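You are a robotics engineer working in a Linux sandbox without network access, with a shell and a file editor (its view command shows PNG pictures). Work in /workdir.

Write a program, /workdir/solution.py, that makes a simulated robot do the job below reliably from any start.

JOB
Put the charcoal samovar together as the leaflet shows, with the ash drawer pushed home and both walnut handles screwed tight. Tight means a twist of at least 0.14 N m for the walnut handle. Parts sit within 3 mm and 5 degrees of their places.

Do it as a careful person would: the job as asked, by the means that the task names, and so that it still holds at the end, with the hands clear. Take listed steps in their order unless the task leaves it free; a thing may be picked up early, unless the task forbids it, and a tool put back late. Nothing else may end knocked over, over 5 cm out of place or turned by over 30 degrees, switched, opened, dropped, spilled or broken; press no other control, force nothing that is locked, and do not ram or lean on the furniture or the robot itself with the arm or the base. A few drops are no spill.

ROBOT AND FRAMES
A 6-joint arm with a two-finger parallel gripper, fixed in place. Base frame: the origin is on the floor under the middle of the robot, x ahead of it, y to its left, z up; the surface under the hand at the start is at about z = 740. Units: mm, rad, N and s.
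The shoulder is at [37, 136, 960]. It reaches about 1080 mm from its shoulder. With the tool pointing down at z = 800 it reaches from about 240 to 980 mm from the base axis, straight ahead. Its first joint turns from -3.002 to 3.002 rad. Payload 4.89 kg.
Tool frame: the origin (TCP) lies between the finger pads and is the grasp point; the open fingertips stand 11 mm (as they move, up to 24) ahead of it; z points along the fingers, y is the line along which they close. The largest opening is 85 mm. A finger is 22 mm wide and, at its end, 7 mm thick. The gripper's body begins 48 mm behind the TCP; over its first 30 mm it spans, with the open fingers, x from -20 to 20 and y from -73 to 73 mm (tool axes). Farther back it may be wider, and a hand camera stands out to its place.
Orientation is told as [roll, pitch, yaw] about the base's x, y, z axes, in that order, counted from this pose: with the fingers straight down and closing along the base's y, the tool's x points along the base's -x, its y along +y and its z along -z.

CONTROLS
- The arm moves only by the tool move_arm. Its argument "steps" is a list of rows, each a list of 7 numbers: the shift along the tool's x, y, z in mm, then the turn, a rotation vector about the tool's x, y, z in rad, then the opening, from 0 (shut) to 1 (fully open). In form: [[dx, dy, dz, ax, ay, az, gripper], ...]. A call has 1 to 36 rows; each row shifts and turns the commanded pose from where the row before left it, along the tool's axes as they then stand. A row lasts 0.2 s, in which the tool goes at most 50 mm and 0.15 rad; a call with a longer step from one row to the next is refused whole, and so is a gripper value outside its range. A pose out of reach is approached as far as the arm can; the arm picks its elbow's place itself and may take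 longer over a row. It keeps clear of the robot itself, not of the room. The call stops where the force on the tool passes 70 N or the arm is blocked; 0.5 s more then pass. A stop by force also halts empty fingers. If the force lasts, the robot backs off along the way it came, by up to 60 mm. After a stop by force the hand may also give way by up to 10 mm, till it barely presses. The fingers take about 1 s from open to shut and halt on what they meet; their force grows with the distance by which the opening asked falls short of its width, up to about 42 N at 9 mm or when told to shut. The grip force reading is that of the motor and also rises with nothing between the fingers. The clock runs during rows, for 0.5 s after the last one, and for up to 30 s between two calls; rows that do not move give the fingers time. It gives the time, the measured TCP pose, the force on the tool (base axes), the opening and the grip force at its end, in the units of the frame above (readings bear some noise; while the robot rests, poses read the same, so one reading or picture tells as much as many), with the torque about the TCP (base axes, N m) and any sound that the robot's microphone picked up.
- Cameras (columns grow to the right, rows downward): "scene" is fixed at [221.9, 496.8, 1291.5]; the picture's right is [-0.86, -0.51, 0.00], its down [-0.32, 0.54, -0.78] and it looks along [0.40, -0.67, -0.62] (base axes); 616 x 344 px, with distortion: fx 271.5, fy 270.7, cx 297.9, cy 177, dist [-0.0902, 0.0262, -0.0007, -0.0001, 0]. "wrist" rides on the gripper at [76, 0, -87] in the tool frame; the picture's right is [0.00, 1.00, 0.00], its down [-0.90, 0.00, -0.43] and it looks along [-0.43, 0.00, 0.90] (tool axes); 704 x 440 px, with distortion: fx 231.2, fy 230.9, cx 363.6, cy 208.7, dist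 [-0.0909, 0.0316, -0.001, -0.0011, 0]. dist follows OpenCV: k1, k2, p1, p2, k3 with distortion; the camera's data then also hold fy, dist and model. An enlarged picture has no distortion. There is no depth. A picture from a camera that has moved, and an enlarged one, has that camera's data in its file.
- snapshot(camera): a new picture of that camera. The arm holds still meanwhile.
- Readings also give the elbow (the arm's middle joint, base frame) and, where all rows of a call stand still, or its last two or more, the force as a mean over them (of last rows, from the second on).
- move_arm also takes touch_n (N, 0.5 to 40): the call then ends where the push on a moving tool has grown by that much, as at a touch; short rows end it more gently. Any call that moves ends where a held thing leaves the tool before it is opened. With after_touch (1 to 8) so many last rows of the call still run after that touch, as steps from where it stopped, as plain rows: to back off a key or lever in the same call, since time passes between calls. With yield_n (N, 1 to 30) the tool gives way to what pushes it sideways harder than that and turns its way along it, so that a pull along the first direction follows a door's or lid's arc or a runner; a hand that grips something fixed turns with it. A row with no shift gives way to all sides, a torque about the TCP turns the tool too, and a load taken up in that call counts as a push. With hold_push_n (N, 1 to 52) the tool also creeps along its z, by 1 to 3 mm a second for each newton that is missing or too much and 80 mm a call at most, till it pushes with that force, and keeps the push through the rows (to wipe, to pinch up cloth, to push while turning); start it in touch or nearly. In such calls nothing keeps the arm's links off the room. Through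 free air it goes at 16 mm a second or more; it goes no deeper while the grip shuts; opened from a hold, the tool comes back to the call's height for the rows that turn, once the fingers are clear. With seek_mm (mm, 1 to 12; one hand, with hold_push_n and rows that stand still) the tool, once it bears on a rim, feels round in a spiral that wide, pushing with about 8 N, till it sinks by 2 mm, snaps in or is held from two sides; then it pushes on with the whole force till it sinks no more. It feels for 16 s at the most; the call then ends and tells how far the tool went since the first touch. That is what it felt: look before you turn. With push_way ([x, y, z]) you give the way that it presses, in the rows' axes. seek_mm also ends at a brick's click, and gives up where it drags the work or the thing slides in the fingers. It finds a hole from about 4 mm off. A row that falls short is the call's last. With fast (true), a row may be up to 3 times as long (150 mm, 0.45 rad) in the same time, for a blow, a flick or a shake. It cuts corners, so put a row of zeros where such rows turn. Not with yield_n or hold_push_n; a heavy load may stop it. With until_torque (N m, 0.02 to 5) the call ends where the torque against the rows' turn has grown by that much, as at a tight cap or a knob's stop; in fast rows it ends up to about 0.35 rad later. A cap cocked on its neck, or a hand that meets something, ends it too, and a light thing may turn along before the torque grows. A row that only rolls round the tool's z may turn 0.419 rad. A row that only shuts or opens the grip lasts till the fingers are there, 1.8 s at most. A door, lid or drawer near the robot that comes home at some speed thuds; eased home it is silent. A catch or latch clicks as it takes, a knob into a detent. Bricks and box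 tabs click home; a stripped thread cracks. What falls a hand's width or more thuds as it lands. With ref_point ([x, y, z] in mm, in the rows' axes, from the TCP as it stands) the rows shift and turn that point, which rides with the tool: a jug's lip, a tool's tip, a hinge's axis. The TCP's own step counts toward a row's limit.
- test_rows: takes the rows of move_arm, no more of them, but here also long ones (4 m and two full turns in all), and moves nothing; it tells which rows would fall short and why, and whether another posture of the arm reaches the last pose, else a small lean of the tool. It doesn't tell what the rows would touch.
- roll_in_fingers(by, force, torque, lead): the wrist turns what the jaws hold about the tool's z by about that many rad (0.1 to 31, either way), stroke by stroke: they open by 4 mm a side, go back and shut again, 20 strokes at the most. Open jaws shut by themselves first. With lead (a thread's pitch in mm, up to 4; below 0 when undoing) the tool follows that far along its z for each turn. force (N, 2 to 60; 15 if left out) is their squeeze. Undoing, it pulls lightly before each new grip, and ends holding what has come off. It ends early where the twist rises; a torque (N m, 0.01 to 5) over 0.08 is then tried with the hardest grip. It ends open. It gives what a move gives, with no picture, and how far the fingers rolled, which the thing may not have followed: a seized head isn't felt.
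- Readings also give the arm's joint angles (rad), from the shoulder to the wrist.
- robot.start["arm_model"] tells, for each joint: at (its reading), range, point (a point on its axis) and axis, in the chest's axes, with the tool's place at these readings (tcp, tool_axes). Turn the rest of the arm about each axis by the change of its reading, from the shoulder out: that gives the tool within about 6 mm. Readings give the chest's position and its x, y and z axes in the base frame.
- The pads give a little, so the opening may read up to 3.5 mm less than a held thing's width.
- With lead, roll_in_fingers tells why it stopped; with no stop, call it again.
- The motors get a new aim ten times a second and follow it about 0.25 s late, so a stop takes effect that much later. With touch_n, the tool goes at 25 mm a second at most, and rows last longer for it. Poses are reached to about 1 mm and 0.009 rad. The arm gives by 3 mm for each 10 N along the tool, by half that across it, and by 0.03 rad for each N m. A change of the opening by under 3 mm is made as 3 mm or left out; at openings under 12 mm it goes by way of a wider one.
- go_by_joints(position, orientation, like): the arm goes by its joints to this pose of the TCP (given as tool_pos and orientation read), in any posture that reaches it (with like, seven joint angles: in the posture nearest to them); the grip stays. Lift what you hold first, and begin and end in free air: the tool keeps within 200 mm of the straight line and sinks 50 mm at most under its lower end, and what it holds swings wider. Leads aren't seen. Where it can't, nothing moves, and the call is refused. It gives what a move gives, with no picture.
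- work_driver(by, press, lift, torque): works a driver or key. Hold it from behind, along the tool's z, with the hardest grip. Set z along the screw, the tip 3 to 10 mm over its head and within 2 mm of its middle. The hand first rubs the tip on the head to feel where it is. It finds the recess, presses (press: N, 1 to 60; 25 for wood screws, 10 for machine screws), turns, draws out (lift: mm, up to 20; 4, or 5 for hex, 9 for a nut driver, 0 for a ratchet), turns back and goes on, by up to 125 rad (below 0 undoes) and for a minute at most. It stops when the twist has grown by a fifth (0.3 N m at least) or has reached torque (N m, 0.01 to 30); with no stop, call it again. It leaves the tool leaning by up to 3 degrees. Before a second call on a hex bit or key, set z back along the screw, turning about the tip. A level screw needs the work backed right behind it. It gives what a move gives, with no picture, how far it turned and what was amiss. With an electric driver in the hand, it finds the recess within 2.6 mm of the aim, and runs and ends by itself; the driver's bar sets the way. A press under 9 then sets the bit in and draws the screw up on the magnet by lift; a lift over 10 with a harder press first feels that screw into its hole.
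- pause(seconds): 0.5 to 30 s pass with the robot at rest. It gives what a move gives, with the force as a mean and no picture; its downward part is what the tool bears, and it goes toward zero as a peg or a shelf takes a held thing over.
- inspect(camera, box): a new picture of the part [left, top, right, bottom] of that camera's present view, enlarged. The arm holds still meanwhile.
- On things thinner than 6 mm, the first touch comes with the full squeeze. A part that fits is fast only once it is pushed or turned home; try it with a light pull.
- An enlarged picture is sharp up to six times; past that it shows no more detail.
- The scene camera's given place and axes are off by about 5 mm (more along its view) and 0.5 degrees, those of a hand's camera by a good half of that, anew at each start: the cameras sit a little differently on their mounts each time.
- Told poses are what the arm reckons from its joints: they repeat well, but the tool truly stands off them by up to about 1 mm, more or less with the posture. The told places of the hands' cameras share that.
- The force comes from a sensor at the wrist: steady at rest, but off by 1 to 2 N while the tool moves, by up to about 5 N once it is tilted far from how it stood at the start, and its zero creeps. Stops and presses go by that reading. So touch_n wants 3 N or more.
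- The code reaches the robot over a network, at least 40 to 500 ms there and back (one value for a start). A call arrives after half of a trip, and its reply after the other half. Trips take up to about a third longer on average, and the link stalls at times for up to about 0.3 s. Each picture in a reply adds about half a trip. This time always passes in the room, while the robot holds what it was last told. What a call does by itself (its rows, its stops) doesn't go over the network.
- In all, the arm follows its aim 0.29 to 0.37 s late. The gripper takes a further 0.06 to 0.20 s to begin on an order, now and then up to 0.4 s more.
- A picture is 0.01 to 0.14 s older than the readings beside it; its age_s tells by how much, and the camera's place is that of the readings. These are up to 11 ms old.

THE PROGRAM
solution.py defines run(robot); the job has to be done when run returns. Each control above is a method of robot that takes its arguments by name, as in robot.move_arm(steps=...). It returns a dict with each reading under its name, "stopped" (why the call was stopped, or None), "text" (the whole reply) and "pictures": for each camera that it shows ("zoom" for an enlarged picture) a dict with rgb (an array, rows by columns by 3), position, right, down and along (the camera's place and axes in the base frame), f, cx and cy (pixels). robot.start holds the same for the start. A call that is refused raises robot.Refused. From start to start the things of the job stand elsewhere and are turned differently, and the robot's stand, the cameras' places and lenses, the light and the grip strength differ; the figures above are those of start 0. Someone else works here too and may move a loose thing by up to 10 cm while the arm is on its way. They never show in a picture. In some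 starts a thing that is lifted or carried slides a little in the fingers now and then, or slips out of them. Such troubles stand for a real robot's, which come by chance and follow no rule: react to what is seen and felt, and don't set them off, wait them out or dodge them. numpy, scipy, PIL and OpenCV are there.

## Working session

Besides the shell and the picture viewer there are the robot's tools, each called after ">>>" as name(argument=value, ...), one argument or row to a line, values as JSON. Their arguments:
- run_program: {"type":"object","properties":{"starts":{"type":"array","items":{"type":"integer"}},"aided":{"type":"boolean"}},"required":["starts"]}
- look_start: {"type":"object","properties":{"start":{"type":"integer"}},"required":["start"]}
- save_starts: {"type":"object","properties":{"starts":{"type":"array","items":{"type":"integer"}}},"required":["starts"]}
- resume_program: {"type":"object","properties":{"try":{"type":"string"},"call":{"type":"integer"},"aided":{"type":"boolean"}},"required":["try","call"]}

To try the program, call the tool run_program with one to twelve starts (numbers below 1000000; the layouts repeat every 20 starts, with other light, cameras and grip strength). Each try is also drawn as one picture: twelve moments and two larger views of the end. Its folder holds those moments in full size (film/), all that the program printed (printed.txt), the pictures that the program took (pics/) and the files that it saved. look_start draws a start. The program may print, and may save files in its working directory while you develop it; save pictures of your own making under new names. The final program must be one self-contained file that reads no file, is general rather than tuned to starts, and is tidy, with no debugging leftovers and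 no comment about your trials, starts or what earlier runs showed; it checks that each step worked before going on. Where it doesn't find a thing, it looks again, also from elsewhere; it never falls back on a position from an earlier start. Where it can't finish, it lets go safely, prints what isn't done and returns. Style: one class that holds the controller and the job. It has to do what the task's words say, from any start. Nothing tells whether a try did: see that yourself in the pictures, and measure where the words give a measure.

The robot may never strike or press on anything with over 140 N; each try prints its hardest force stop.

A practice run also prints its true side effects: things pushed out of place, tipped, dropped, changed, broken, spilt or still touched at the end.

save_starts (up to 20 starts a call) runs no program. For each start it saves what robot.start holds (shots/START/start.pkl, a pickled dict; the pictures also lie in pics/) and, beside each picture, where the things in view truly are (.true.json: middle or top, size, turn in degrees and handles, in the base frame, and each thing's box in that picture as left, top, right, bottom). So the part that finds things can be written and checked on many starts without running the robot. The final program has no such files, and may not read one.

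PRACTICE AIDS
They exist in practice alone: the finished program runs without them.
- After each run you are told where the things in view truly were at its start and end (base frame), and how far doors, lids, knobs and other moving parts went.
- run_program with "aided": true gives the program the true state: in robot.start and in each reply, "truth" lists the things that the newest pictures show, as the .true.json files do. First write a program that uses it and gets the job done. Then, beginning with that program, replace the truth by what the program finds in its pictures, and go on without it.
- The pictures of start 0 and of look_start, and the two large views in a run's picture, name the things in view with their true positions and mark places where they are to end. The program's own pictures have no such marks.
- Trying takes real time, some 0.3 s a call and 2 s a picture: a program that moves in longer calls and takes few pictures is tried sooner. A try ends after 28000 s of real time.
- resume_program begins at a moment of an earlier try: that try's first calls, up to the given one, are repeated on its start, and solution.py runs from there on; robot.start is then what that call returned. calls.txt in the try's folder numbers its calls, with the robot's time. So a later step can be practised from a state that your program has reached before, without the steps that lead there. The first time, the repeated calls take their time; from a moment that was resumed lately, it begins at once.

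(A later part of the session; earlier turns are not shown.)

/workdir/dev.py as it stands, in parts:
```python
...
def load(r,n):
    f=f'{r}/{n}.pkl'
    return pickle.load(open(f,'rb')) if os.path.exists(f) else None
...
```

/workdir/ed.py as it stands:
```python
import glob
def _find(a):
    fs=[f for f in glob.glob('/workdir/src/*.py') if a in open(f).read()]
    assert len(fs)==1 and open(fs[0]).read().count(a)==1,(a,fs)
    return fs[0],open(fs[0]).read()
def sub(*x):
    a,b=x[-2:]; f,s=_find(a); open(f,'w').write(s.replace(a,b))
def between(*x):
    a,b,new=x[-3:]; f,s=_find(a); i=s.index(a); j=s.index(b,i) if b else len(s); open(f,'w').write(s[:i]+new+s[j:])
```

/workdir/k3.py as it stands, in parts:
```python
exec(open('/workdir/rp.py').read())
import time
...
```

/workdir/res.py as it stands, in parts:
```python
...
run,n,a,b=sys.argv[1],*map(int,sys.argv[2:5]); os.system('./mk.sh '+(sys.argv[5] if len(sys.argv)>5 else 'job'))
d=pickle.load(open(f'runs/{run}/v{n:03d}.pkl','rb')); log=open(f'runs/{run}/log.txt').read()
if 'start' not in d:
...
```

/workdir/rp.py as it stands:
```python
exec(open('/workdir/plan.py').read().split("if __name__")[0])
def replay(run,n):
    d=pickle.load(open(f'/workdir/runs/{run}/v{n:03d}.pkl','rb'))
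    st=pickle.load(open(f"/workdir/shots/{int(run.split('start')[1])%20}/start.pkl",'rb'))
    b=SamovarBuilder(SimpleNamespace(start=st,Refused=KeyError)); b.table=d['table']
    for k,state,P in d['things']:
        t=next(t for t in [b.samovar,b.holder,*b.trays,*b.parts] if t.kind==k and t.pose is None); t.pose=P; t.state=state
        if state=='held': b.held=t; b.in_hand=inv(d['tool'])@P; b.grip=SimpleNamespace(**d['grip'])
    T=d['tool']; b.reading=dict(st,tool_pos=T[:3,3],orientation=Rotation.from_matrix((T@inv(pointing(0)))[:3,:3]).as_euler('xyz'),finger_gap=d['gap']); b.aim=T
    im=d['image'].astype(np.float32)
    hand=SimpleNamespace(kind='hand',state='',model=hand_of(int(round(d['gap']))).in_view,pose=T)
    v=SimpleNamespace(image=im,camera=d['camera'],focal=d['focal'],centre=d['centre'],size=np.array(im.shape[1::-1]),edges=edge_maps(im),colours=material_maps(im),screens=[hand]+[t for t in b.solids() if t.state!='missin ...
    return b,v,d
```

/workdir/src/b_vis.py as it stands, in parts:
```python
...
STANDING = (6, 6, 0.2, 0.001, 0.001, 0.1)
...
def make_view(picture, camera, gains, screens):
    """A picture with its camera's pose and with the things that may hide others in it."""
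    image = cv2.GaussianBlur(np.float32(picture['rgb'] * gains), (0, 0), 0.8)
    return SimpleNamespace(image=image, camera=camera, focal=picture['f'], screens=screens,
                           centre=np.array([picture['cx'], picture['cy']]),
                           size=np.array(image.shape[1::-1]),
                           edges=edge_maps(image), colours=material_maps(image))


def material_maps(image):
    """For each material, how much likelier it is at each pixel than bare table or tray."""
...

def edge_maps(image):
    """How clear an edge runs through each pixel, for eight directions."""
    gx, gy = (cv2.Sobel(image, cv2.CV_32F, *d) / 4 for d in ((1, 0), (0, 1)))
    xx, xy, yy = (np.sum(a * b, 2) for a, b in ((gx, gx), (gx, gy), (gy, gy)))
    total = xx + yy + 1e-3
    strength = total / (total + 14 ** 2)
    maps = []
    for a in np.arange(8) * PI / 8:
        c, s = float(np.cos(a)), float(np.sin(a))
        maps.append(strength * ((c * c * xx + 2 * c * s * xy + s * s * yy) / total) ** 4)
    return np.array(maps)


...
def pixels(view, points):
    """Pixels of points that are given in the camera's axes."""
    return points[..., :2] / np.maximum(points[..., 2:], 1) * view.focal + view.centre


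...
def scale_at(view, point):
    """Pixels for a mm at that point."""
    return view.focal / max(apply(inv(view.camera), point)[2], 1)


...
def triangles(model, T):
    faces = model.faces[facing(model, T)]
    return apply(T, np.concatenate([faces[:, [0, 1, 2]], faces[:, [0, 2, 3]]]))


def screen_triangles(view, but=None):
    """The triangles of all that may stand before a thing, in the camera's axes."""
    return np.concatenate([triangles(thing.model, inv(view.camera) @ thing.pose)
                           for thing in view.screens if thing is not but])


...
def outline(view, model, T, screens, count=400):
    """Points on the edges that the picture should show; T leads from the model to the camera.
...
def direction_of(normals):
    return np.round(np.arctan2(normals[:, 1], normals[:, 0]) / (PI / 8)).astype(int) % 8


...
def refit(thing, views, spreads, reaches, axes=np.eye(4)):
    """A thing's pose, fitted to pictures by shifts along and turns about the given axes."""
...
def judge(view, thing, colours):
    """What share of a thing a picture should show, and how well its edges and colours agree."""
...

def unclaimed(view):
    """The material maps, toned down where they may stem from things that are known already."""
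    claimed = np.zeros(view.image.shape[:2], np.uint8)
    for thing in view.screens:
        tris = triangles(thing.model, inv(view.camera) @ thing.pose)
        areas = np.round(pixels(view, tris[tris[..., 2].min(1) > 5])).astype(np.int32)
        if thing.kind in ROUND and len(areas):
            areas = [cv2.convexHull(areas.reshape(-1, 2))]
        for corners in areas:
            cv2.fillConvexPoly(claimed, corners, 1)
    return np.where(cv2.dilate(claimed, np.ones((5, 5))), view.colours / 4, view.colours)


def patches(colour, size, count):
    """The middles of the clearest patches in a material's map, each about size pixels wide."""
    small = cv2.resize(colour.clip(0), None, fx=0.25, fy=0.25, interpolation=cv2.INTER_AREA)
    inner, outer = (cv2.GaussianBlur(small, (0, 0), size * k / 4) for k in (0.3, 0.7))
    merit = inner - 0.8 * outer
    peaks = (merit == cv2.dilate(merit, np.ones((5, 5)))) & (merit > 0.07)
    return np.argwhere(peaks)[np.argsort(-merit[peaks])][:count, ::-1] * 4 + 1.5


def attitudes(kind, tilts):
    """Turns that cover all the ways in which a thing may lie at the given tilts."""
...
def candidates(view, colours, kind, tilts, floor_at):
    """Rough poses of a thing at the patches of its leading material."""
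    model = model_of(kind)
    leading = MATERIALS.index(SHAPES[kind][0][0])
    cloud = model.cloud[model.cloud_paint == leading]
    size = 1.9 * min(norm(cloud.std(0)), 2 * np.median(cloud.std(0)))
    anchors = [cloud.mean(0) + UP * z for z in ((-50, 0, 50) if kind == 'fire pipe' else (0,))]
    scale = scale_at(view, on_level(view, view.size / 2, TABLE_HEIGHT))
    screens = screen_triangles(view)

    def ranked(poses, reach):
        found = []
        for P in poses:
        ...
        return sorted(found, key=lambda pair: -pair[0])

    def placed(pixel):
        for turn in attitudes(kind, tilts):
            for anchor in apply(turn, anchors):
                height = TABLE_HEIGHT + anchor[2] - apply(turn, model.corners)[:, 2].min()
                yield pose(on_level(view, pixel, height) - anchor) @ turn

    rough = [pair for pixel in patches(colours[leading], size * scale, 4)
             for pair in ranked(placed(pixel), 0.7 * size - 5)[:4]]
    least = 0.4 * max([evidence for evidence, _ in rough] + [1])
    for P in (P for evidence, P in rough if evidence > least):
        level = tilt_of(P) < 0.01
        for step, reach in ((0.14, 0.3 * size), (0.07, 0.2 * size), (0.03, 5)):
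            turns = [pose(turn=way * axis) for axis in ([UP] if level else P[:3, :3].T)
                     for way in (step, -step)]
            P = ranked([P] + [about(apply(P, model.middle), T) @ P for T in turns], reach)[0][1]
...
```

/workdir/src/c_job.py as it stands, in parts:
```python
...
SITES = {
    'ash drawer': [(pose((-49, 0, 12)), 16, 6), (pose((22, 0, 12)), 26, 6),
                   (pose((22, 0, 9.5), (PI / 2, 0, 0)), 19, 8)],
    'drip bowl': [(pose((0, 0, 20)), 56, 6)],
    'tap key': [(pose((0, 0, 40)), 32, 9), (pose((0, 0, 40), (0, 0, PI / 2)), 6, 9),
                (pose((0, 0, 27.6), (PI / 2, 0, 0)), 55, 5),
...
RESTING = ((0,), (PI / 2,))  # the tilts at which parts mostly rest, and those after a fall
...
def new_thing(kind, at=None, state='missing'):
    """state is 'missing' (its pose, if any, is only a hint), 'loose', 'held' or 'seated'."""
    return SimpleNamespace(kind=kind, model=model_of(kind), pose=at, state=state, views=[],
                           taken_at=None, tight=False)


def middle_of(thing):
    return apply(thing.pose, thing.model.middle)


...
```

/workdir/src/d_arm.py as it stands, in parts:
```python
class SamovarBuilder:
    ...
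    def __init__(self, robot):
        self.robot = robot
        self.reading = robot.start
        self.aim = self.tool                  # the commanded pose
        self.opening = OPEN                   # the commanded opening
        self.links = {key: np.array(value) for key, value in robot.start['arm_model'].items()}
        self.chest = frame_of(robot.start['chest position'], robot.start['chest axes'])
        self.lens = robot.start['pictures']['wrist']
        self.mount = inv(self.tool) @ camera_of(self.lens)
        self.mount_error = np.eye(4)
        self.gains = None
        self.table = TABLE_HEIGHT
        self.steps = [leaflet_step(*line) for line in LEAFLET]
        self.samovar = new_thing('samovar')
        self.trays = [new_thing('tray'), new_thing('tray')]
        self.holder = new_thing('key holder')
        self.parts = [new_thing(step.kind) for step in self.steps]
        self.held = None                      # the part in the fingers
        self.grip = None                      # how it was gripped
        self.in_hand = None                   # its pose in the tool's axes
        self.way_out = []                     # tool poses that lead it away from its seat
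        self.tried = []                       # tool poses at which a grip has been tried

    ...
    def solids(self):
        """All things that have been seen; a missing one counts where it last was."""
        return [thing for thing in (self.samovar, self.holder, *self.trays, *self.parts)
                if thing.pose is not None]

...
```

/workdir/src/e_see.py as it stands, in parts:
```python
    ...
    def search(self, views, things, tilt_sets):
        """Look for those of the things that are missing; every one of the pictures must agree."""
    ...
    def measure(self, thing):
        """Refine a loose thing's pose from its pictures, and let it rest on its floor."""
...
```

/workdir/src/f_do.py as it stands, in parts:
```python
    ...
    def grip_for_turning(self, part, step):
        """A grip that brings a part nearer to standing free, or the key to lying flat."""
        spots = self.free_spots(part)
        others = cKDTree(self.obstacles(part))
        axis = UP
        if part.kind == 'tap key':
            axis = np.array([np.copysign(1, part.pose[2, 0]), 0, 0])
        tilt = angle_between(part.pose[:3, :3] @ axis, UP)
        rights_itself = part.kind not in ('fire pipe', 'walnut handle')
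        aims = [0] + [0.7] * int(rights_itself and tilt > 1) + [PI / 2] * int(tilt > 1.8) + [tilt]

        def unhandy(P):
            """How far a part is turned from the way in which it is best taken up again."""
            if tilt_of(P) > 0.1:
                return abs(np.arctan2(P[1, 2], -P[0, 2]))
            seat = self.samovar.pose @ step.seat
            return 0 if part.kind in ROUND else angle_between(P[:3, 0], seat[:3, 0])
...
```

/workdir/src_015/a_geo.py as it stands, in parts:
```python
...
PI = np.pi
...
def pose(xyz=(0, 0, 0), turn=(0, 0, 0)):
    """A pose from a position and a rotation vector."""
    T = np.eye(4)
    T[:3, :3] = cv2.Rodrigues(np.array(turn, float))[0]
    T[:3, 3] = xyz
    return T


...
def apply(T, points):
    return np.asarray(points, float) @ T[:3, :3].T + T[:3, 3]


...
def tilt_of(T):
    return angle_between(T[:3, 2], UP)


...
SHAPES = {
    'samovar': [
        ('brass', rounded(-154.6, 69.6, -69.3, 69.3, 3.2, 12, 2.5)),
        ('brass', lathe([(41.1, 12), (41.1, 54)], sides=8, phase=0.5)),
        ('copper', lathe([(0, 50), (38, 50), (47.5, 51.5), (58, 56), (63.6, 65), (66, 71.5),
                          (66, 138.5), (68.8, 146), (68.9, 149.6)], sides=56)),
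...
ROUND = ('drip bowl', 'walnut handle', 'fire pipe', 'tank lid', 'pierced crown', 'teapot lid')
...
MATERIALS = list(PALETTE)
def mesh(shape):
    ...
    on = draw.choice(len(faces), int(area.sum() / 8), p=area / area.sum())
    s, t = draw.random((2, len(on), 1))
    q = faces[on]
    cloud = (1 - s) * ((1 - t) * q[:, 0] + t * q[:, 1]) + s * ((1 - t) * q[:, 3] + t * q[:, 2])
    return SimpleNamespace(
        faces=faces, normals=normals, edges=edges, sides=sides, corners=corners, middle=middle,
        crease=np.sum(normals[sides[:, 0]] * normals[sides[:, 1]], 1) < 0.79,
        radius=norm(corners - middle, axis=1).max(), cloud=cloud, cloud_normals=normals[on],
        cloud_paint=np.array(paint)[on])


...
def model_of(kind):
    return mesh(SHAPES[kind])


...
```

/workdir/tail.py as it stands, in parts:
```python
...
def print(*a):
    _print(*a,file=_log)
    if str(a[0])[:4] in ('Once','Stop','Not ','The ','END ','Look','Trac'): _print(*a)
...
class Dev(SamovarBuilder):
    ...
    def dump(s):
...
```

View /workdir/m.png

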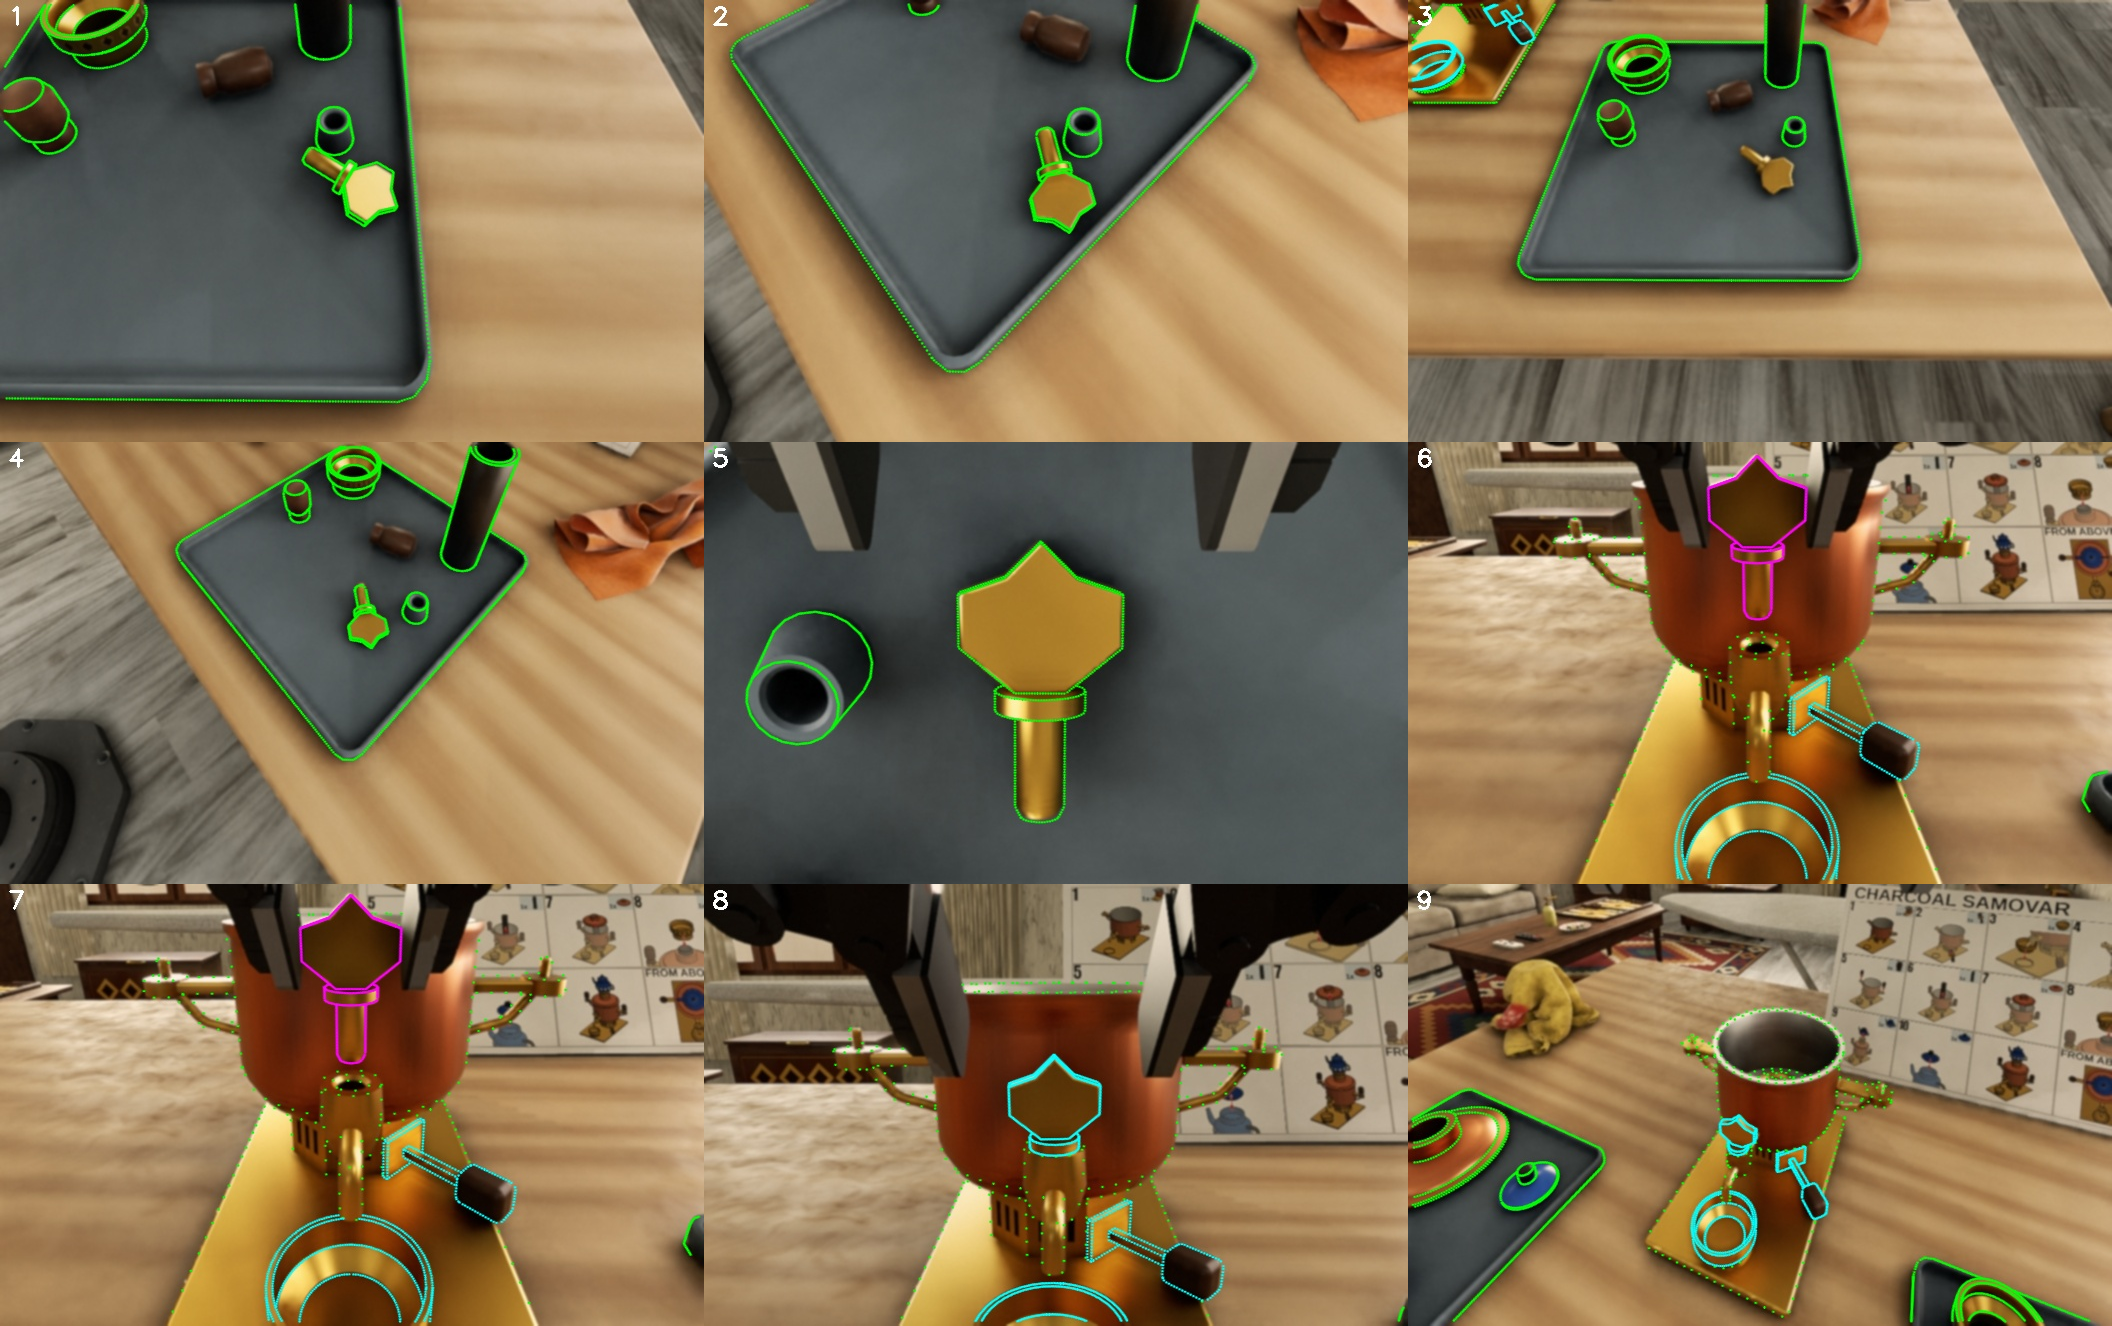

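```bash
cd /workdir; cat > g8.py <<'E'
exec(open('/workdir/rp.py').read())
_conv=convince
def convince(fits):
    print([[round(float(x),2) for x in vars(f).values()] for f in fits]); return _conv(fits)
run='017_start10'
for ns in ((1,2),(3,4)):
    b,v2,d=replay(run,ns[1]); _,v1,_=replay(run,ns[0]); v1.screens=v1.screens[:1]+v2.screens[1:]
    hs=[p for p in b.parts if p.kind=='walnut handle']; print([(h.state,h.pose[:3,3].round(1),tilt_of(h.pose)) for h in hs], pickle.load(open(f'runs/{run}/v001.pkl','rb'))['gains'])
    b.search([v1,v2],hs,RESTING)
E
python g8.py; grep -m3 -o 'handle:l[^|]*| handle:l[^|]*' runs/016_start10/log.txt; cat st.py
```

```text
[('loose', array([ 649.5, -280.3,  743.8]), 2.896236952923454e-05), ('missing', array([ 682.5, -361.8,  756.2]), 1.533614129808453)] [0.98958333 0.94512195 0.90163934]
[[1.0, 0.41, 0.85], [1.0, 0.47, 0.88]]
[[1.0, 0.41, 0.85], [1.0, 0.48, 0.86]]
[[1.0, 0.42, 0.84], [1.0, 0.48, 0.87]]
[[1.0, 0.31, 0.78], [1.0, 0.37, 0.78]]
[[1.0, 0.3, 0.8], [1.0, 0.37, 0.79]]
[[1.0, 0.18, 0.22], [1.0, 0.16, 0.25]]
[('loose', array([ 649.4, -280.1,  743.8]), 9.518082040526343e-06), ('missing', array([ 682.5, -361.8,  756.2]), 1.533614129808453)] [0.98958333 0.94512195 0.90163934]
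[[1.0, 0.44, 0.71], [1.0, 0.41, 0.81]]
[[1.0, 0.45, 0.72], [1.0, 0.4, 0.78]]
[[1.0, 0.46, 0.71], [1.0, 0.4, 0.76]]
[[1.0, 0.4, 0.73], [1.0, 0.34, 0.75]]
[[1.0, 0.39, 0.69], [1.0, 0.36, 0.75]]
[[1.0, 0.15, 0.19], [1.0, 0.21, 0.37]]
handle:l s1.00 e0.63 c0.74 d[-0.3, -0.6, -0.2] t0/0 | handle:l s1.00 e0.54 c0.80 d[-0.1, -0.5, 0.1] t89/90 
handle:l s1.00 e0.72 c0.62 d[-0.3, -0.6, -0.2] t0/0 | handle:l s0.47 e0.41 c0.60 d[-0.1, -0.5, 0.1] t89/90 
handle:l s1.00 e0.63 c0.77 d[-0.5, -0.3, -0.2] t0/0 | handle:l s1.00 e0.53 c0.83 d[-0.3, -0.5, 0.1] t88/90 
import re,glob,collections,numpy as np
R=collections.defaultdict(list)
for f in glob.glob('runs/01[2-9]_start*/log.txt')+glob.glob('runs/013_start*/printed.txt'):
    for m in re.finditer(r'([\w ]{4,6}):(\w) s([\d.]+) e([\d.]+) c(-?[\d.]+) d\[([^\]]*)\] t(\d+)/(\d+)',open(f).read()):
        d=np.linalg.norm(eval(m[6])); s,e,c=map(float,m.group(3,4,5))
        if s>0.6 and m[1].strip() not in('tray','amovar') and (d<4 or d>15): R[m[1].strip(),m[2],d<4].append((e,c))
for k in sorted(R):
    a=np.array(R[k]); print(k,len(a),'e',np.percentile(a[:,0],[0,5,50,95,100]).round(2),'c',np.percentile(a[:,1],[0,5,50,95,100]).round(2))
```

```bash
cd /workdir; cat > h1.py <<'E'
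exec(open('/workdir/rp.py').read())
import re,time
part=int(sys.argv[1]); out=[]; rng=np.random.default_rng(1); jobs=[]
for run in sorted(os.listdir('runs')):
    if run[:3] not in('014','015','016','017'): continue
    fs=[(int(a),int(b)) for a,b in re.findall(r'picture (\d+) f=(\d+)',open(f'runs/{run}/log.txt').read())]
    prs=[(a[0],b[0]) for a,b in zip(fs,fs[1:]) if a[0]>6-6*(run[:3]=='017') and (abs(a[1]-b[1])<8) and (370<a[1]<400 or 475<a[1]<490)]
    for k in rng.permutation(len(prs))[:7 if run=='016_start1' else 3]: jobs.append((run,prs[k]))
for run,ns in jobs[part::2]:
    t0=time.time(); b,v2,d=replay(run,ns[1]); _,v1,d1=replay(run,ns[0]); v1.screens=v1.screens[:1]+v2.screens[1:]; views=[v1,v2]
    if b.held or norm(v1.camera[:3,3]-v2.camera[:3,3])<50: continue
    truth=(d['truth'] or [])+(d1['truth'] or [])
    def dist(t): return min([norm(middle_of(t)-x['centre']) for x in truth if KIND.get(x['name'])==t.kind]+[999])
    colours=[unclaimed(v) for v in views]; ghosts=[]
    for kind in sorted(SITES):
        for P in [P for tilts in RESTING for P in candidates(v2,colours[1],kind,tilts,b.floor_at)]:
            t=new_thing(kind,P); t.views=views
            if all(judge(v,t,m).shown>0.5 for v,m in zip(views,colours)):
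                b.measure(t); ghosts.append((kind,t.pose,dist(t)))
    out.append((run,ns,ghosts)); print(run,ns,len(ghosts),round(time.time()-t0),flush=True); pickle.dump(out,open(f'gh{part}.pkl','wb'))
E
(timeout 560 python h1.py 0 > o1.txt & timeout 560 python h1.py 1 > o2.txt; wait); paste o1.txt o2.txt
```

```text
014_start0 (67, 68) 47 16	014_start0 (61, 62) 26 17
014_start0 (41, 42) 13 17	014_start1 (27, 28) 81 20
014_start1 (28, 29) 50 17	014_start1 (29, 30) 44 20
014_start3 (62, 63) 5 16	014_start3 (80, 81) 0 19
014_start3 (53, 54) 70 18	014_start8 (51, 52) 73 17
014_start8 (54, 55) 67 16	014_start8 (63, 64) 0 12
015_start0 (8, 9) 0 15	015_start0 (41, 42) 45 22
015_start1 (28, 29) 32 16	015_start1 (25, 26) 31 16
015_start3 (8, 9) 0 13	015_start1 (9, 10) 64 17
015_start3 (9, 10) 70 17	015_start3 (11, 12) 50 17
015_start8 (7, 8) 72 18	015_start8 (8, 9) 0 15
016_start1 (70, 71) 6 13	015_start8 (30, 31) 12 10
016_start1 (71, 72) 8 18	016_start1 (64, 65) 8 12
016_start1 (75, 76) 0 13	016_start1 (81, 82) 0 8
016_start1 (13, 14) 28 18	016_start1 (77, 78) 0 15
016_start10 (69, 70) 28 13	016_start10 (115, 116) 47 19
016_start15 (59, 60) 46 19	016_start10 (96, 97) 12 13
016_start6 (52, 53) 10 14	016_start15 (9, 10) 0 18
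017_start10 (3, 4) 31 19	016_start6 (74, 75) 16 21
	017_start10 (1, 2) 11 9
```

```bash
cd /workdir; cat > h2.py <<'E'
exec(open('/workdir/rp.py').read())
def em(image,k):
    gx, gy = (cv2.Sobel(image, cv2.CV_32F, *d) / 4 for d in ((1, 0), (0, 1)))
    xx, xy, yy = (np.sum(a * b, 2) for a, b in ((gx, gx), (gx, gy), (gy, gy)))
    total = xx + yy + 1e-3
    strength = total / (total + (k(total) if callable(k) else k) ** 2)
    return np.array([strength * ((c * c * xx + 2 * c * s * xy + s * s * yy) / total) ** 4 for a in np.arange(8)*PI/8 for c,s in [(float(np.cos(a)), float(np.sin(a)))]])
def lg(im,o): return np.float32(150*np.log(im+o))
def ch(im,w): m=im.mean(2,keepdims=True); return m+(im-m)*w
V={'now':lambda im:em(im,14),'log20':lambda im:em(lg(im,20),14),'log30c2':lambda im:em(ch(lg(im,30),2),16),'log40c3':lambda im:em(ch(lg(im,40),3),16),'log40c2k':lambda im:em(ch(lg(im,40),2),lambda t:4+0.8*cv2.blur(np.sqrt(t),(21,21))),'log30c2k20':lambda im:em(ch(lg(im,30),2),22),'log30c2b':lambda im:em(ch(lg(cv2.GaussianBlur(im,(0,0),1),30),2),13)}
rows=[]
for run,ns,ghosts in pickle.load(open(f'gh{sys.argv[1]}.pkl','rb')):
    b,v2,d=replay(run,ns[1]); _,v1,d1=replay(run,ns[0]); v1.screens=v1.screens[:1]+v2.screens[1:]; views=[v1,v2]
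    truth=(d['truth'] or [])+(d1['truth'] or [])
    def dist(t): return min([norm(middle_of(t)-x['centre']) for x in truth if KIND.get(x['name'])==t.kind]+[999])
    un=[unclaimed(v) for v in views]; E=[{k:f(v.image) for k,f in V.items()} for v in views]
    items=[(new_thing(k,P),dd,un) for k,P,dd in ghosts if not any(p.kind==k and p.state!='missing' and norm(middle_of(p)-apply(P,model_of(k).middle))<p.model.radius for p in b.parts)]+[(p,-1,[v.colours for v in views]) for p in b.parts if p.state=='loose' and dist(p)<2.5]
    for t,dd,cols in items:
        r=dict(run=run,ns=ns,kind=t.kind,d=dd,pose=t.pose,e={k:[] for k in V},c=[],halo=[])
        for v,e,m in zip(views,E,cols):
            j=judge(v,t,m)
            if j.shown<0.5: break
            T=inv(v.camera)@t.pose; _,uv,n,_=outline(v,t.model,T,screen_triangles(v,t)); L=direction_of(n)
            for k in V: r['e'][k].append(np.max([e[k][L,y,x] for s in(-1,0,1) for x,y in [np.round(uv+s*n).astype(int).T]],0).mean())
            r['c'].append(j.colours); lead=MATERIALS.index(SHAPES[t.kind][0][0]); sc=scale_at(v,middle_of(t))
            mask=np.zeros(v.image.shape[:2],np.uint8); cv2.fillConvexPoly(mask,cv2.convexHull(np.round(pixels(v,apply(T,t.model.corners))).astype(np.int32)),1)
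            dt=cv2.distanceTransform(1-mask,cv2.DIST_L2,3); r['halo'].append(m[lead][(dt>3)&(dt<3+7*sc)].clip(0).mean())
        else: rows.append(r)
pickle.dump(rows,open(f'rows{sys.argv[1]}.pkl','wb'))
E
(python h2.py 0 & python h2.py 1; wait); cat > h3.py <<'E'
import pickle,numpy as np
R=pickle.load(open('rows0.pkl','rb'))+pickle.load(open('rows1.pkl','rb'))
T=[r for r in R if r['d']<2.5 and (r['d']<0)]; G=[r for r in R if r['d']>20 and min(r['c'])>0.12]; N=[r for r in R if 0<=r['d']<=20]
print(len(T),len(G),len(N))
for k in T[0]['e']:
    for name,f in (('min e',lambda r:min(r['e'][k])),('e+.3c',lambda r:np.mean(r['e'][k])+.3*np.mean(r['c'])),('e+.3(c-h)',lambda r:np.mean(r['e'][k])+.3*(np.mean(r['c'])-np.mean(r['halo'])))):
        t=np.sort([f(r) for r in T]); g=np.sort([f(r) for r in G])[::-1]; print(f'{k:10s} {name:9s}',t[[0,1,2,4,8,len(t)//2]].round(2),g[[0,1,2,4,8,16]].round(2))
k='log30c2'
f=lambda r:np.mean(r['e'][k])+.3*(np.mean(r['c'])-np.mean(r['halo']))
for r in sorted(T,key=f)[:8]+sorted(G,key=f)[::-1][:12]+sorted(N,key=f)[::-1][:25]: print(r['run'],r['ns'],r['kind'],round(r['d']),r['pose'][:3,3].round(),round(f(r),2),np.round(r['e'][k],2),np.round(r['c'],2),np.round(r['halo'],2))
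E
python h3.py
```

```text
41 540 128
now        min e     [0.52 0.53 0.64 0.65 0.68 0.75] [0.74 0.7  0.65 0.59 0.54 0.45]
now        e+.3c     [0.79 0.85 0.85 0.87 0.89 0.98] [0.93 0.92 0.85 0.84 0.74 0.71]
now        e+.3(c-h) [0.79 0.85 0.85 0.87 0.89 0.98] [0.92 0.91 0.81 0.79 0.69 0.63]
log20      min e     [0.64 0.68 0.7  0.72 0.75 0.81] [0.79 0.76 0.73 0.69 0.6  0.52]
log20      e+.3c     [0.89 0.91 0.92 0.93 0.99 1.04] [0.99 0.97 0.92 0.9  0.8  0.75]
log20      e+.3(c-h) [0.89 0.91 0.92 0.93 0.99 1.04] [0.98 0.96 0.88 0.87 0.75 0.67]
log30c2    min e     [0.67 0.7  0.7  0.72 0.75 0.81] [0.77 0.75 0.72 0.68 0.58 0.5 ]
log30c2    e+.3c     [0.9  0.91 0.91 0.95 0.98 1.04] [0.99 0.97 0.91 0.89 0.8  0.73]
log30c2    e+.3(c-h) [0.9  0.9  0.91 0.94 0.98 1.04] [0.97 0.96 0.87 0.87 0.74 0.65]
log40c3    min e     [0.69 0.69 0.7  0.72 0.76 0.82] [0.76 0.75 0.72 0.69 0.59 0.51]
log40c3    e+.3c     [0.9  0.9  0.91 0.96 0.99 1.04] [0.98 0.97 0.92 0.9  0.8  0.74]
log40c3    e+.3(c-h) [0.9  0.9  0.91 0.96 0.99 1.04] [0.97 0.96 0.87 0.87 0.75 0.66]
log40c2k   min e     [0.51 0.57 0.58 0.6  0.64 0.71] [0.57 0.57 0.54 0.49 0.42 0.36]
log40c2k   e+.3c     [0.77 0.8  0.8  0.83 0.87 0.95] [0.79 0.79 0.73 0.71 0.64 0.61]
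log40c2k   e+.3(c-h) [0.77 0.79 0.8  0.83 0.87 0.95] [0.78 0.78 0.7  0.67 0.58 0.51]
log30c2k20 min e     [0.65 0.66 0.67 0.68 0.72 0.78] [0.75 0.73 0.69 0.65 0.56 0.47]
log30c2k20 e+.3c     [0.87 0.88 0.88 0.91 0.95 1.01] [0.97 0.94 0.89 0.87 0.77 0.71]
log30c2k20 e+.3(c-h) [0.86 0.88 0.88 0.91 0.95 1.01] [0.95 0.94 0.85 0.83 0.71 0.63]
log30c2b   min e     [0.66 0.66 0.67 0.7  0.73 0.8 ] [0.75 0.75 0.75 0.7  0.59 0.5 ]
log30c2b   e+.3c     [0.87 0.89 0.9  0.92 0.96 1.02] [0.97 0.97 0.92 0.9  0.8  0.73]
log30c2b   e+.3(c-h) [0.87 0.89 0.9  0.92 0.96 1.02] [0.96 0.96 0.89 0.87 0.74 0.65]
016_start1 (13, 14) tap key -1 [ 449. -345.  744.] 0.9 [0.7  0.71] [0.7  0.58] [0. 0.]
016_start15 (59, 60) fire pipe -1 [ 530. -535.  743.] 0.9 [0.82 0.77] [0.4  0.33] [0.02 0.03]
016_start1 (13, 14) walnut handle -1 [ 397. -257.  758.] 0.91 [0.76 0.71] [0.57 0.6 ] [0. 0.]
017_start10 (1, 2) tap key -1 [ 632. -431.  757.] 0.92 [0.74 0.72] [0.29 0.97] [0. 0.]
017_start10 (3, 4) walnut handle -1 [ 649. -280.  744.] 0.94 [0.71 0.7 ] [0.83 0.76] [0. 0.]
014_start3 (62, 63) teapot -1 [527. 133. 744.] 0.96 [0.72 0.72] [0.79 0.79] [0. 0.]
016_start6 (52, 53) tap key -1 [ 498. -421.  747.] 0.97 [0.76 0.67] [0.86 0.82] [0.01 0.  ]
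016_start1 (13, 14) walnut handle -1 [ 450. -181.  744.] 0.98 [0.79 0.75] [0.75 0.67] [0. 0.]
015_start1 (9, 10) drip bowl 609 [ 533. -185.  744.] 0.97 [0.77 0.81] [0.68 0.62] [0.05 0.04]
015_start3 (9, 10) drip bowl 688 [ 689. -398.  744.] 0.96 [0.75 0.83] [0.51 0.66] [0.04 0.02]
014_start0 (67, 68) drip bowl 212 [ 583. -231.  744.] 0.87 [0.68 0.85] [0.46 0.55] [0.22 0.06]
014_start1 (28, 29) drip bowl 604 [ 529. -181.  744.] 0.87 [0.75 0.72] [0.69 0.49] [0.15 0.11]
015_start8 (7, 8) pierced crown 605 [413. 248. 743.] 0.87 [0.69 0.71] [0.46 0.66] [0. 0.]
014_start1 (27, 28) drip bowl 604 [ 530. -180.  744.] 0.85 [0.68 0.75] [0.51 0.69] [0.18 0.15]
015_start1 (9, 10) drip bowl 610 [ 546. -184.  772.] 0.77 [0.58 0.62] [0.7 0.6] [0.09 0.09]
014_start1 (29, 30) drip bowl 607 [ 532. -183.  744.] 0.74 [0.54 0.78] [0.43 0.55] [0.31 0.09]
015_start3 (9, 10) drip bowl 689 [ 701. -398.  773.] 0.74 [0.57 0.59] [0.57 0.64] [0.07 0.06]
014_start1 (27, 28) drip bowl 608 [ 543. -173.  769.] 0.73 [0.58 0.62] [0.53 0.68] [0.15 0.16]
015_start1 (9, 10) drip bowl 611 [ 549. -187.  770.] 0.72 [0.45 0.7 ] [0.56 0.61] [0.17 0.05]
016_start1 (13, 14) tap key 114 [ 365. -240.  760.] 0.72 [0.6  0.64] [0.26 0.46] [0.02 0.05]
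015_start8 (7, 8) drip bowl 1 [412. 246. 743.] 1.16 [0.88 0.91] [0.84 0.95] [0. 0.]
014_start0 (67, 68) pierced crown 0 [ 582. -235.  744.] 1.14 [0.92 0.9 ] [0.77 0.79] [0. 0.]
014_start1 (27, 28) pierced crown 0 [ 528. -185.  744.] 1.11 [0.9  0.87] [0.79 0.76] [0. 0.]
014_start1 (29, 30) pierced crown 0 [ 528. -185.  744.] 1.11 [0.88 0.89] [0.68 0.78] [0. 0.]
014_start1 (28, 29) pierced crown 1 [ 529. -185.  744.] 1.09 [0.85 0.89] [0.77 0.68] [0. 0.]
015_start8 (7, 8) tank lid 1 [541. 210. 743.] 1.07 [0.87 0.85] [0.76 0.67] [0. 0.]
015_start0 (41, 42) tank lid 1 [533. 322. 744.] 1.07 [0.83 0.88] [0.72 0.76] [0.03 0.  ]
015_start8 (7, 8) teapot lid 1 [558.  76. 743.] 1.06 [0.85 0.82] [0.71 0.77] [0. 0.]
015_start1 (9, 10) pierced crown 1 [ 527. -185.  744.] 1.05 [0.82 0.86] [0.66 0.76] [0. 0.]
015_start3 (9, 10) pierced crown 1 [ 684. -396.  744.] 1.05 [0.84 0.86] [0.66 0.64] [0. 0.]
015_start8 (7, 8) teapot 1 [426. 109. 743.] 1.04 [0.78 0.76] [0.88 0.88] [0. 0.]
016_start6 (52, 53) walnut handle 2 [ 510. -365.  757.] 1.04 [0.82 0.86] [0.64 0.66] [0. 0.]
015_start8 (7, 8) teapot 1 [426. 109. 743.] 1.04 [0.78 0.76] [0.88 0.88] [0. 0.]
015_start8 (7, 8) teapot 1 [426. 109. 743.] 1.04 [0.78 0.76] [0.88 0.88] [0. 0.]
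016_start6 (52, 53) walnut handle 2 [ 510. -365.  757.] 1.04 [0.82 0.86] [0.64 0.67] [0. 0.]
016_start1 (13, 14) ash drawer 0 [ 370. -265.  744.] 1.03 [0.83 0.83] [0.69 0.63] [0.   0.01]
016_start10 (115, 116) teapot 1 [555. 180. 744.] 1.02 [0.76 0.74] [0.89 0.89] [0. 0.]
015_start1 (9, 10) fire pipe 1 [ 530. -336.  744.] 1.01 [0.84 0.88] [0.43 0.58] [0.01 0.03]
015_start1 (9, 10) fire pipe 1 [ 531. -335.  744.] 0.98 [0.84 0.86] [0.41 0.55] [0.01 0.03]
016_start1 (13, 14) ash drawer 3 [ 379. -266.  760.] 0.98 [0.79 0.77] [0.69 0.7 ] [0.02 0.01]
017_start10 (3, 4) tap key 2 [ 629. -397.  755.] 0.98 [0.68 0.71] [0.91 0.96] [0. 0.]
015_start1 (9, 10) ash drawer 0 [ 370. -259.  744.] 0.97 [0.78 0.78] [0.65 0.67] [0.02 0.02]
015_start1 (9, 10) ash drawer 0 [ 370. -259.  744.] 0.97 [0.78 0.78] [0.65 0.66] [0.02 0.02]
017_start10 (3, 4) tap key 1 [ 629. -397.  757.] 0.97 [0.69 0.69] [0.9  0.95] [0. 0.]
015_start3 (9, 10) fire pipe 1 [ 681. -485.  744.] 0.97 [0.84 0.88] [0.29 0.4 ] [0.   0.01]
```

```bash
cd /workdir; python - <<'E'
from ed import *
sub("edges=edge_maps(image), colours=material_maps(image))","edges=edge_maps(vivid(image)), colours=material_maps(image))")
sub("def edge_maps(image):",'''def vivid(image):
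    """The picture with more contrast in its dark parts and between its hues."""
    shades = 150 * np.log(image + 40)
    return 3 * shades - 2 * shades.mean(2, keepdims=True)


def edge_maps(image):''')
sub("total / (total + 14 ** 2)","total / (total + 16 ** 2)")
between("def unclaimed(view):","def patches(",'''def unclaimed(view):
    """The material maps, toned down where they may stem from things that are known already."""
    shares = np.ones_like(view.colours)
    for thing in view.screens:
        tris = triangles(thing.model, inv(view.camera) @ thing.pose)
        areas = np.round(pixels(view, tris[tris[..., 2].min(1) > 5])).astype(np.int32)
        if thing.kind in ROUND and len(areas):
            areas = [cv2.convexHull(areas.reshape(-1, 2))]
        covered = np.zeros(view.image.shape[:2], np.uint8)
        for corners in areas:
            cv2.fillConvexPoly(covered, corners, 1)
        covered = cv2.dilate(covered, np.ones((5, 5))) > 0
        shares[:, covered] = np.minimum(shares[:, covered], 0.25)
        if thing.kind != 'samovar':
            shares[leading_material(thing.model), covered] = 0
    return view.colours * shares


def leading_material(model):
    return model.paint[0]


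''')
sub("""def leading_material(model):
    return model.paint[0]


""","")
sub("shares[leading_material(thing.model), covered]","shares[thing.model.leading, covered]")
sub("        cloud_paint=np.array(paint)[on])","        cloud_paint=np.array(paint)[on], leading=paint[0])")
sub("""    leading = MATERIALS.index(SHAPES[kind][0][0])
    cloud = model.cloud[model.cloud_paint == leading]""","""    cloud = model.cloud[model.cloud_paint == model.leading]""")
sub("patches(colours[leading], size","patches(colours[model.leading], size")
E
sed -i 's/edges=edge_maps(im),/edges=edge_maps(vivid(im)),/' rp.py
cat > h4.py <<'E'
exec(open('/workdir/rp.py').read())
import re,collections
R=collections.defaultdict(list); rng=np.random.default_rng(0)
for run in sys.argv[1:]:
    for n in range(1,len(glob.glob(f'runs/{run}/v*.pkl')),2):
        b,v,d=replay(run,n)
        for t in b.solids():
            if t.state=='missing' or t.kind in('tray','key holder'): continue
            j=judge(v,t,v.colours); near=norm(v.camera[:3,3]-middle_of(t))<400
            if j.shown<(0.1 if t.kind=='samovar' else 0.25 if t.state=='held' else 0.6) or not near: continue
            key=(t.kind=='samovar' and 'samovar') or t.state
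            R[key,'true'].append((j.edges,j.colours,j.edges+.3*j.colours,run,n,t.kind))
            P=t.pose; a=rng.random()*6.28; r=5 if t.state=='held' else 25
            t.pose=pose((r*np.cos(a),r*np.sin(a),0))@P
            if t.state!='held': t.pose=refit(t,[v],STANDING,(4,2,1.2,1))
            j=judge(v,t,v.colours)
            if j.shown>0.1: R[key,'off'].append((j.edges,j.colours,j.edges+.3*j.colours,run,n,t.kind))
            t.pose=P
for k in sorted(R):
    a=np.array([x[:3] for x in R[k]]); print(k,len(a),*[np.percentile(a[:,i],[0,2,10,50,90,98,100]).round(2) for i in range(3)], [x[3:] for x in sorted(R[k],reverse=k[1]=='off')[:2]])
E
(python h4.py 016_start10 015_start3 015_start0 > o1.txt & python h4.py 016_start6 016_start15 015_start8 > o2.txt; wait); cat o1.txt o2.txt
```

```text
('held', 'off') 22 [0.1  0.11 0.16 0.23 0.41 0.43 0.44] [0.39 0.41 0.46 0.65 0.82 0.87 0.89] [0.24 0.25 0.28 0.47 0.61 0.66 0.66] [('015_start0', 13, 'ash drawer'), ('015_start0', 49, 'pierced crown')]
('held', 'true') 22 [0.28 0.32 0.58 0.68 0.79 0.81 0.82] [0.42 0.44 0.54 0.68 0.86 0.9  0.93] [0.41 0.48 0.78 0.87 1.01 1.03 1.05] [('015_start3', 33, 'walnut handle'), ('015_start3', 17, 'ash drawer')]
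('loose', 'off') 189 [0.04 0.06 0.09 0.16 0.3  0.46 0.66] [-0.95 -0.93 -0.8  -0.09  0.49  0.72  0.93] [-0.23 -0.19 -0.11  0.14  0.39  0.63  0.86] [('016_start10', 67, 'pierced crown'), ('016_start10', 59, 'fire pipe')]
('loose', 'true') 189 [0.12 0.4  0.68 0.79 0.86 0.89 0.91] [-0.65  0.26  0.47  0.73  0.86  0.91  0.96] [-0.08  0.57  0.87  1.    1.1   1.15  1.19] [('016_start10', 107, 'pierced crown'), ('015_start0', 35, 'walnut handle')]
('samovar', 'off') 34 [0.11 0.11 0.13 0.17 0.35 0.5  0.5 ] [0.1  0.26 0.41 0.62 0.87 0.94 1.  ] [0.16 0.23 0.27 0.35 0.6  0.75 0.8 ] [('015_start3', 27, 'samovar'), ('016_start10', 105, 'samovar')]
('samovar', 'true') 34 [0.37 0.44 0.52 0.79 0.87 0.87 0.87] [0.42 0.44 0.62 0.78 1.   1.   1.  ] [0.57 0.65 0.73 1.04 1.15 1.17 1.17] [('015_start0', 3, 'samovar'), ('015_start3', 5, 'samovar')]
('seated', 'off') 54 [0.04 0.06 0.07 0.12 0.2  0.26 0.28] [-0.9  -0.87 -0.83 -0.32  0.93  1.    1.  ] [-0.16 -0.15 -0.13  0.01  0.4   0.46  0.5 ] [('015_start3', 51, 'fire pipe'), ('016_start10', 111, 'walnut handle')]
('seated', 'true') 56 [0.5  0.5  0.58 0.74 0.8  0.82 0.87] [0.21 0.22 0.32 0.47 0.96 0.99 1.  ] [0.63 0.64 0.74 0.87 1.07 1.1  1.11] [('016_start10', 111, 'walnut handle'), ('016_start10', 99, 'walnut handle')]
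('held', 'off') 22 [0.09 0.09 0.12 0.23 0.42 0.46 0.47] [0.26 0.32 0.45 0.54 0.82 0.86 0.88] [0.17 0.21 0.26 0.38 0.62 0.7  0.71] [('015_start8', 13, 'ash drawer'), ('016_start15', 15, 'ash drawer')]
('held', 'true') 22 [0.24 0.25 0.33 0.65 0.8  0.81 0.82] [0.37 0.39 0.46 0.58 0.79 0.89 0.94] [0.38 0.4  0.49 0.84 1.02 1.04 1.05] [('016_start6', 51, 'walnut handle'), ('015_start8', 29, 'walnut handle')]
('loose', 'off') 169 [0.04 0.08 0.1  0.17 0.28 0.36 0.69] [-0.95 -0.92 -0.82 -0.12  0.53  0.74  0.93] [-0.16 -0.15 -0.11  0.13  0.4   0.54  0.85] [('016_start15', 33, 'fire pipe'), ('016_start6', 21, 'teapot lid')]
('loose', 'true') 169 [0.55 0.65 0.72 0.8  0.88 0.9  0.93] [0.29 0.35 0.56 0.74 0.89 0.92 0.96] [0.77 0.88 0.92 1.02 1.11 1.15 1.17] [('016_start15', 39, 'walnut handle'), ('016_start6', 95, 'teapot lid')]
('samovar', 'off') 42 [0.07 0.1  0.13 0.2  0.31 0.48 0.57] [0.05 0.13 0.32 0.57 0.82 0.87 0.92] [0.12 0.16 0.24 0.36 0.56 0.75 0.82] [('015_start8', 43, 'samovar'), ('016_start15', 87, 'samovar')]
('samovar', 'true') 43 [0.53 0.54 0.62 0.78 0.85 0.87 0.88] [0.41 0.51 0.61 0.83 0.96 1.   1.  ] [0.73 0.76 0.8  1.02 1.11 1.15 1.16] [('016_start15', 3, 'samovar'), ('016_start15', 5, 'samovar')]
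('seated', 'off') 64 [0.06 0.07 0.08 0.16 0.26 0.36 0.37] [-0.87 -0.86 -0.74 -0.21  0.97  1.    1.  ] [-0.15 -0.14 -0.1   0.16  0.42  0.48  0.66] [('016_start15', 41, 'drip bowl'), ('016_start15', 81, 'walnut handle')]
('seated', 'true') 66 [0.41 0.62 0.69 0.75 0.82 0.85 0.86] [0.21 0.26 0.31 0.54 0.94 0.98 0.98] [0.65 0.75 0.79 0.9  1.09 1.11 1.12] [('016_start15', 87, 'drip bowl'), ('016_start15', 81, 'walnut handle')]
```

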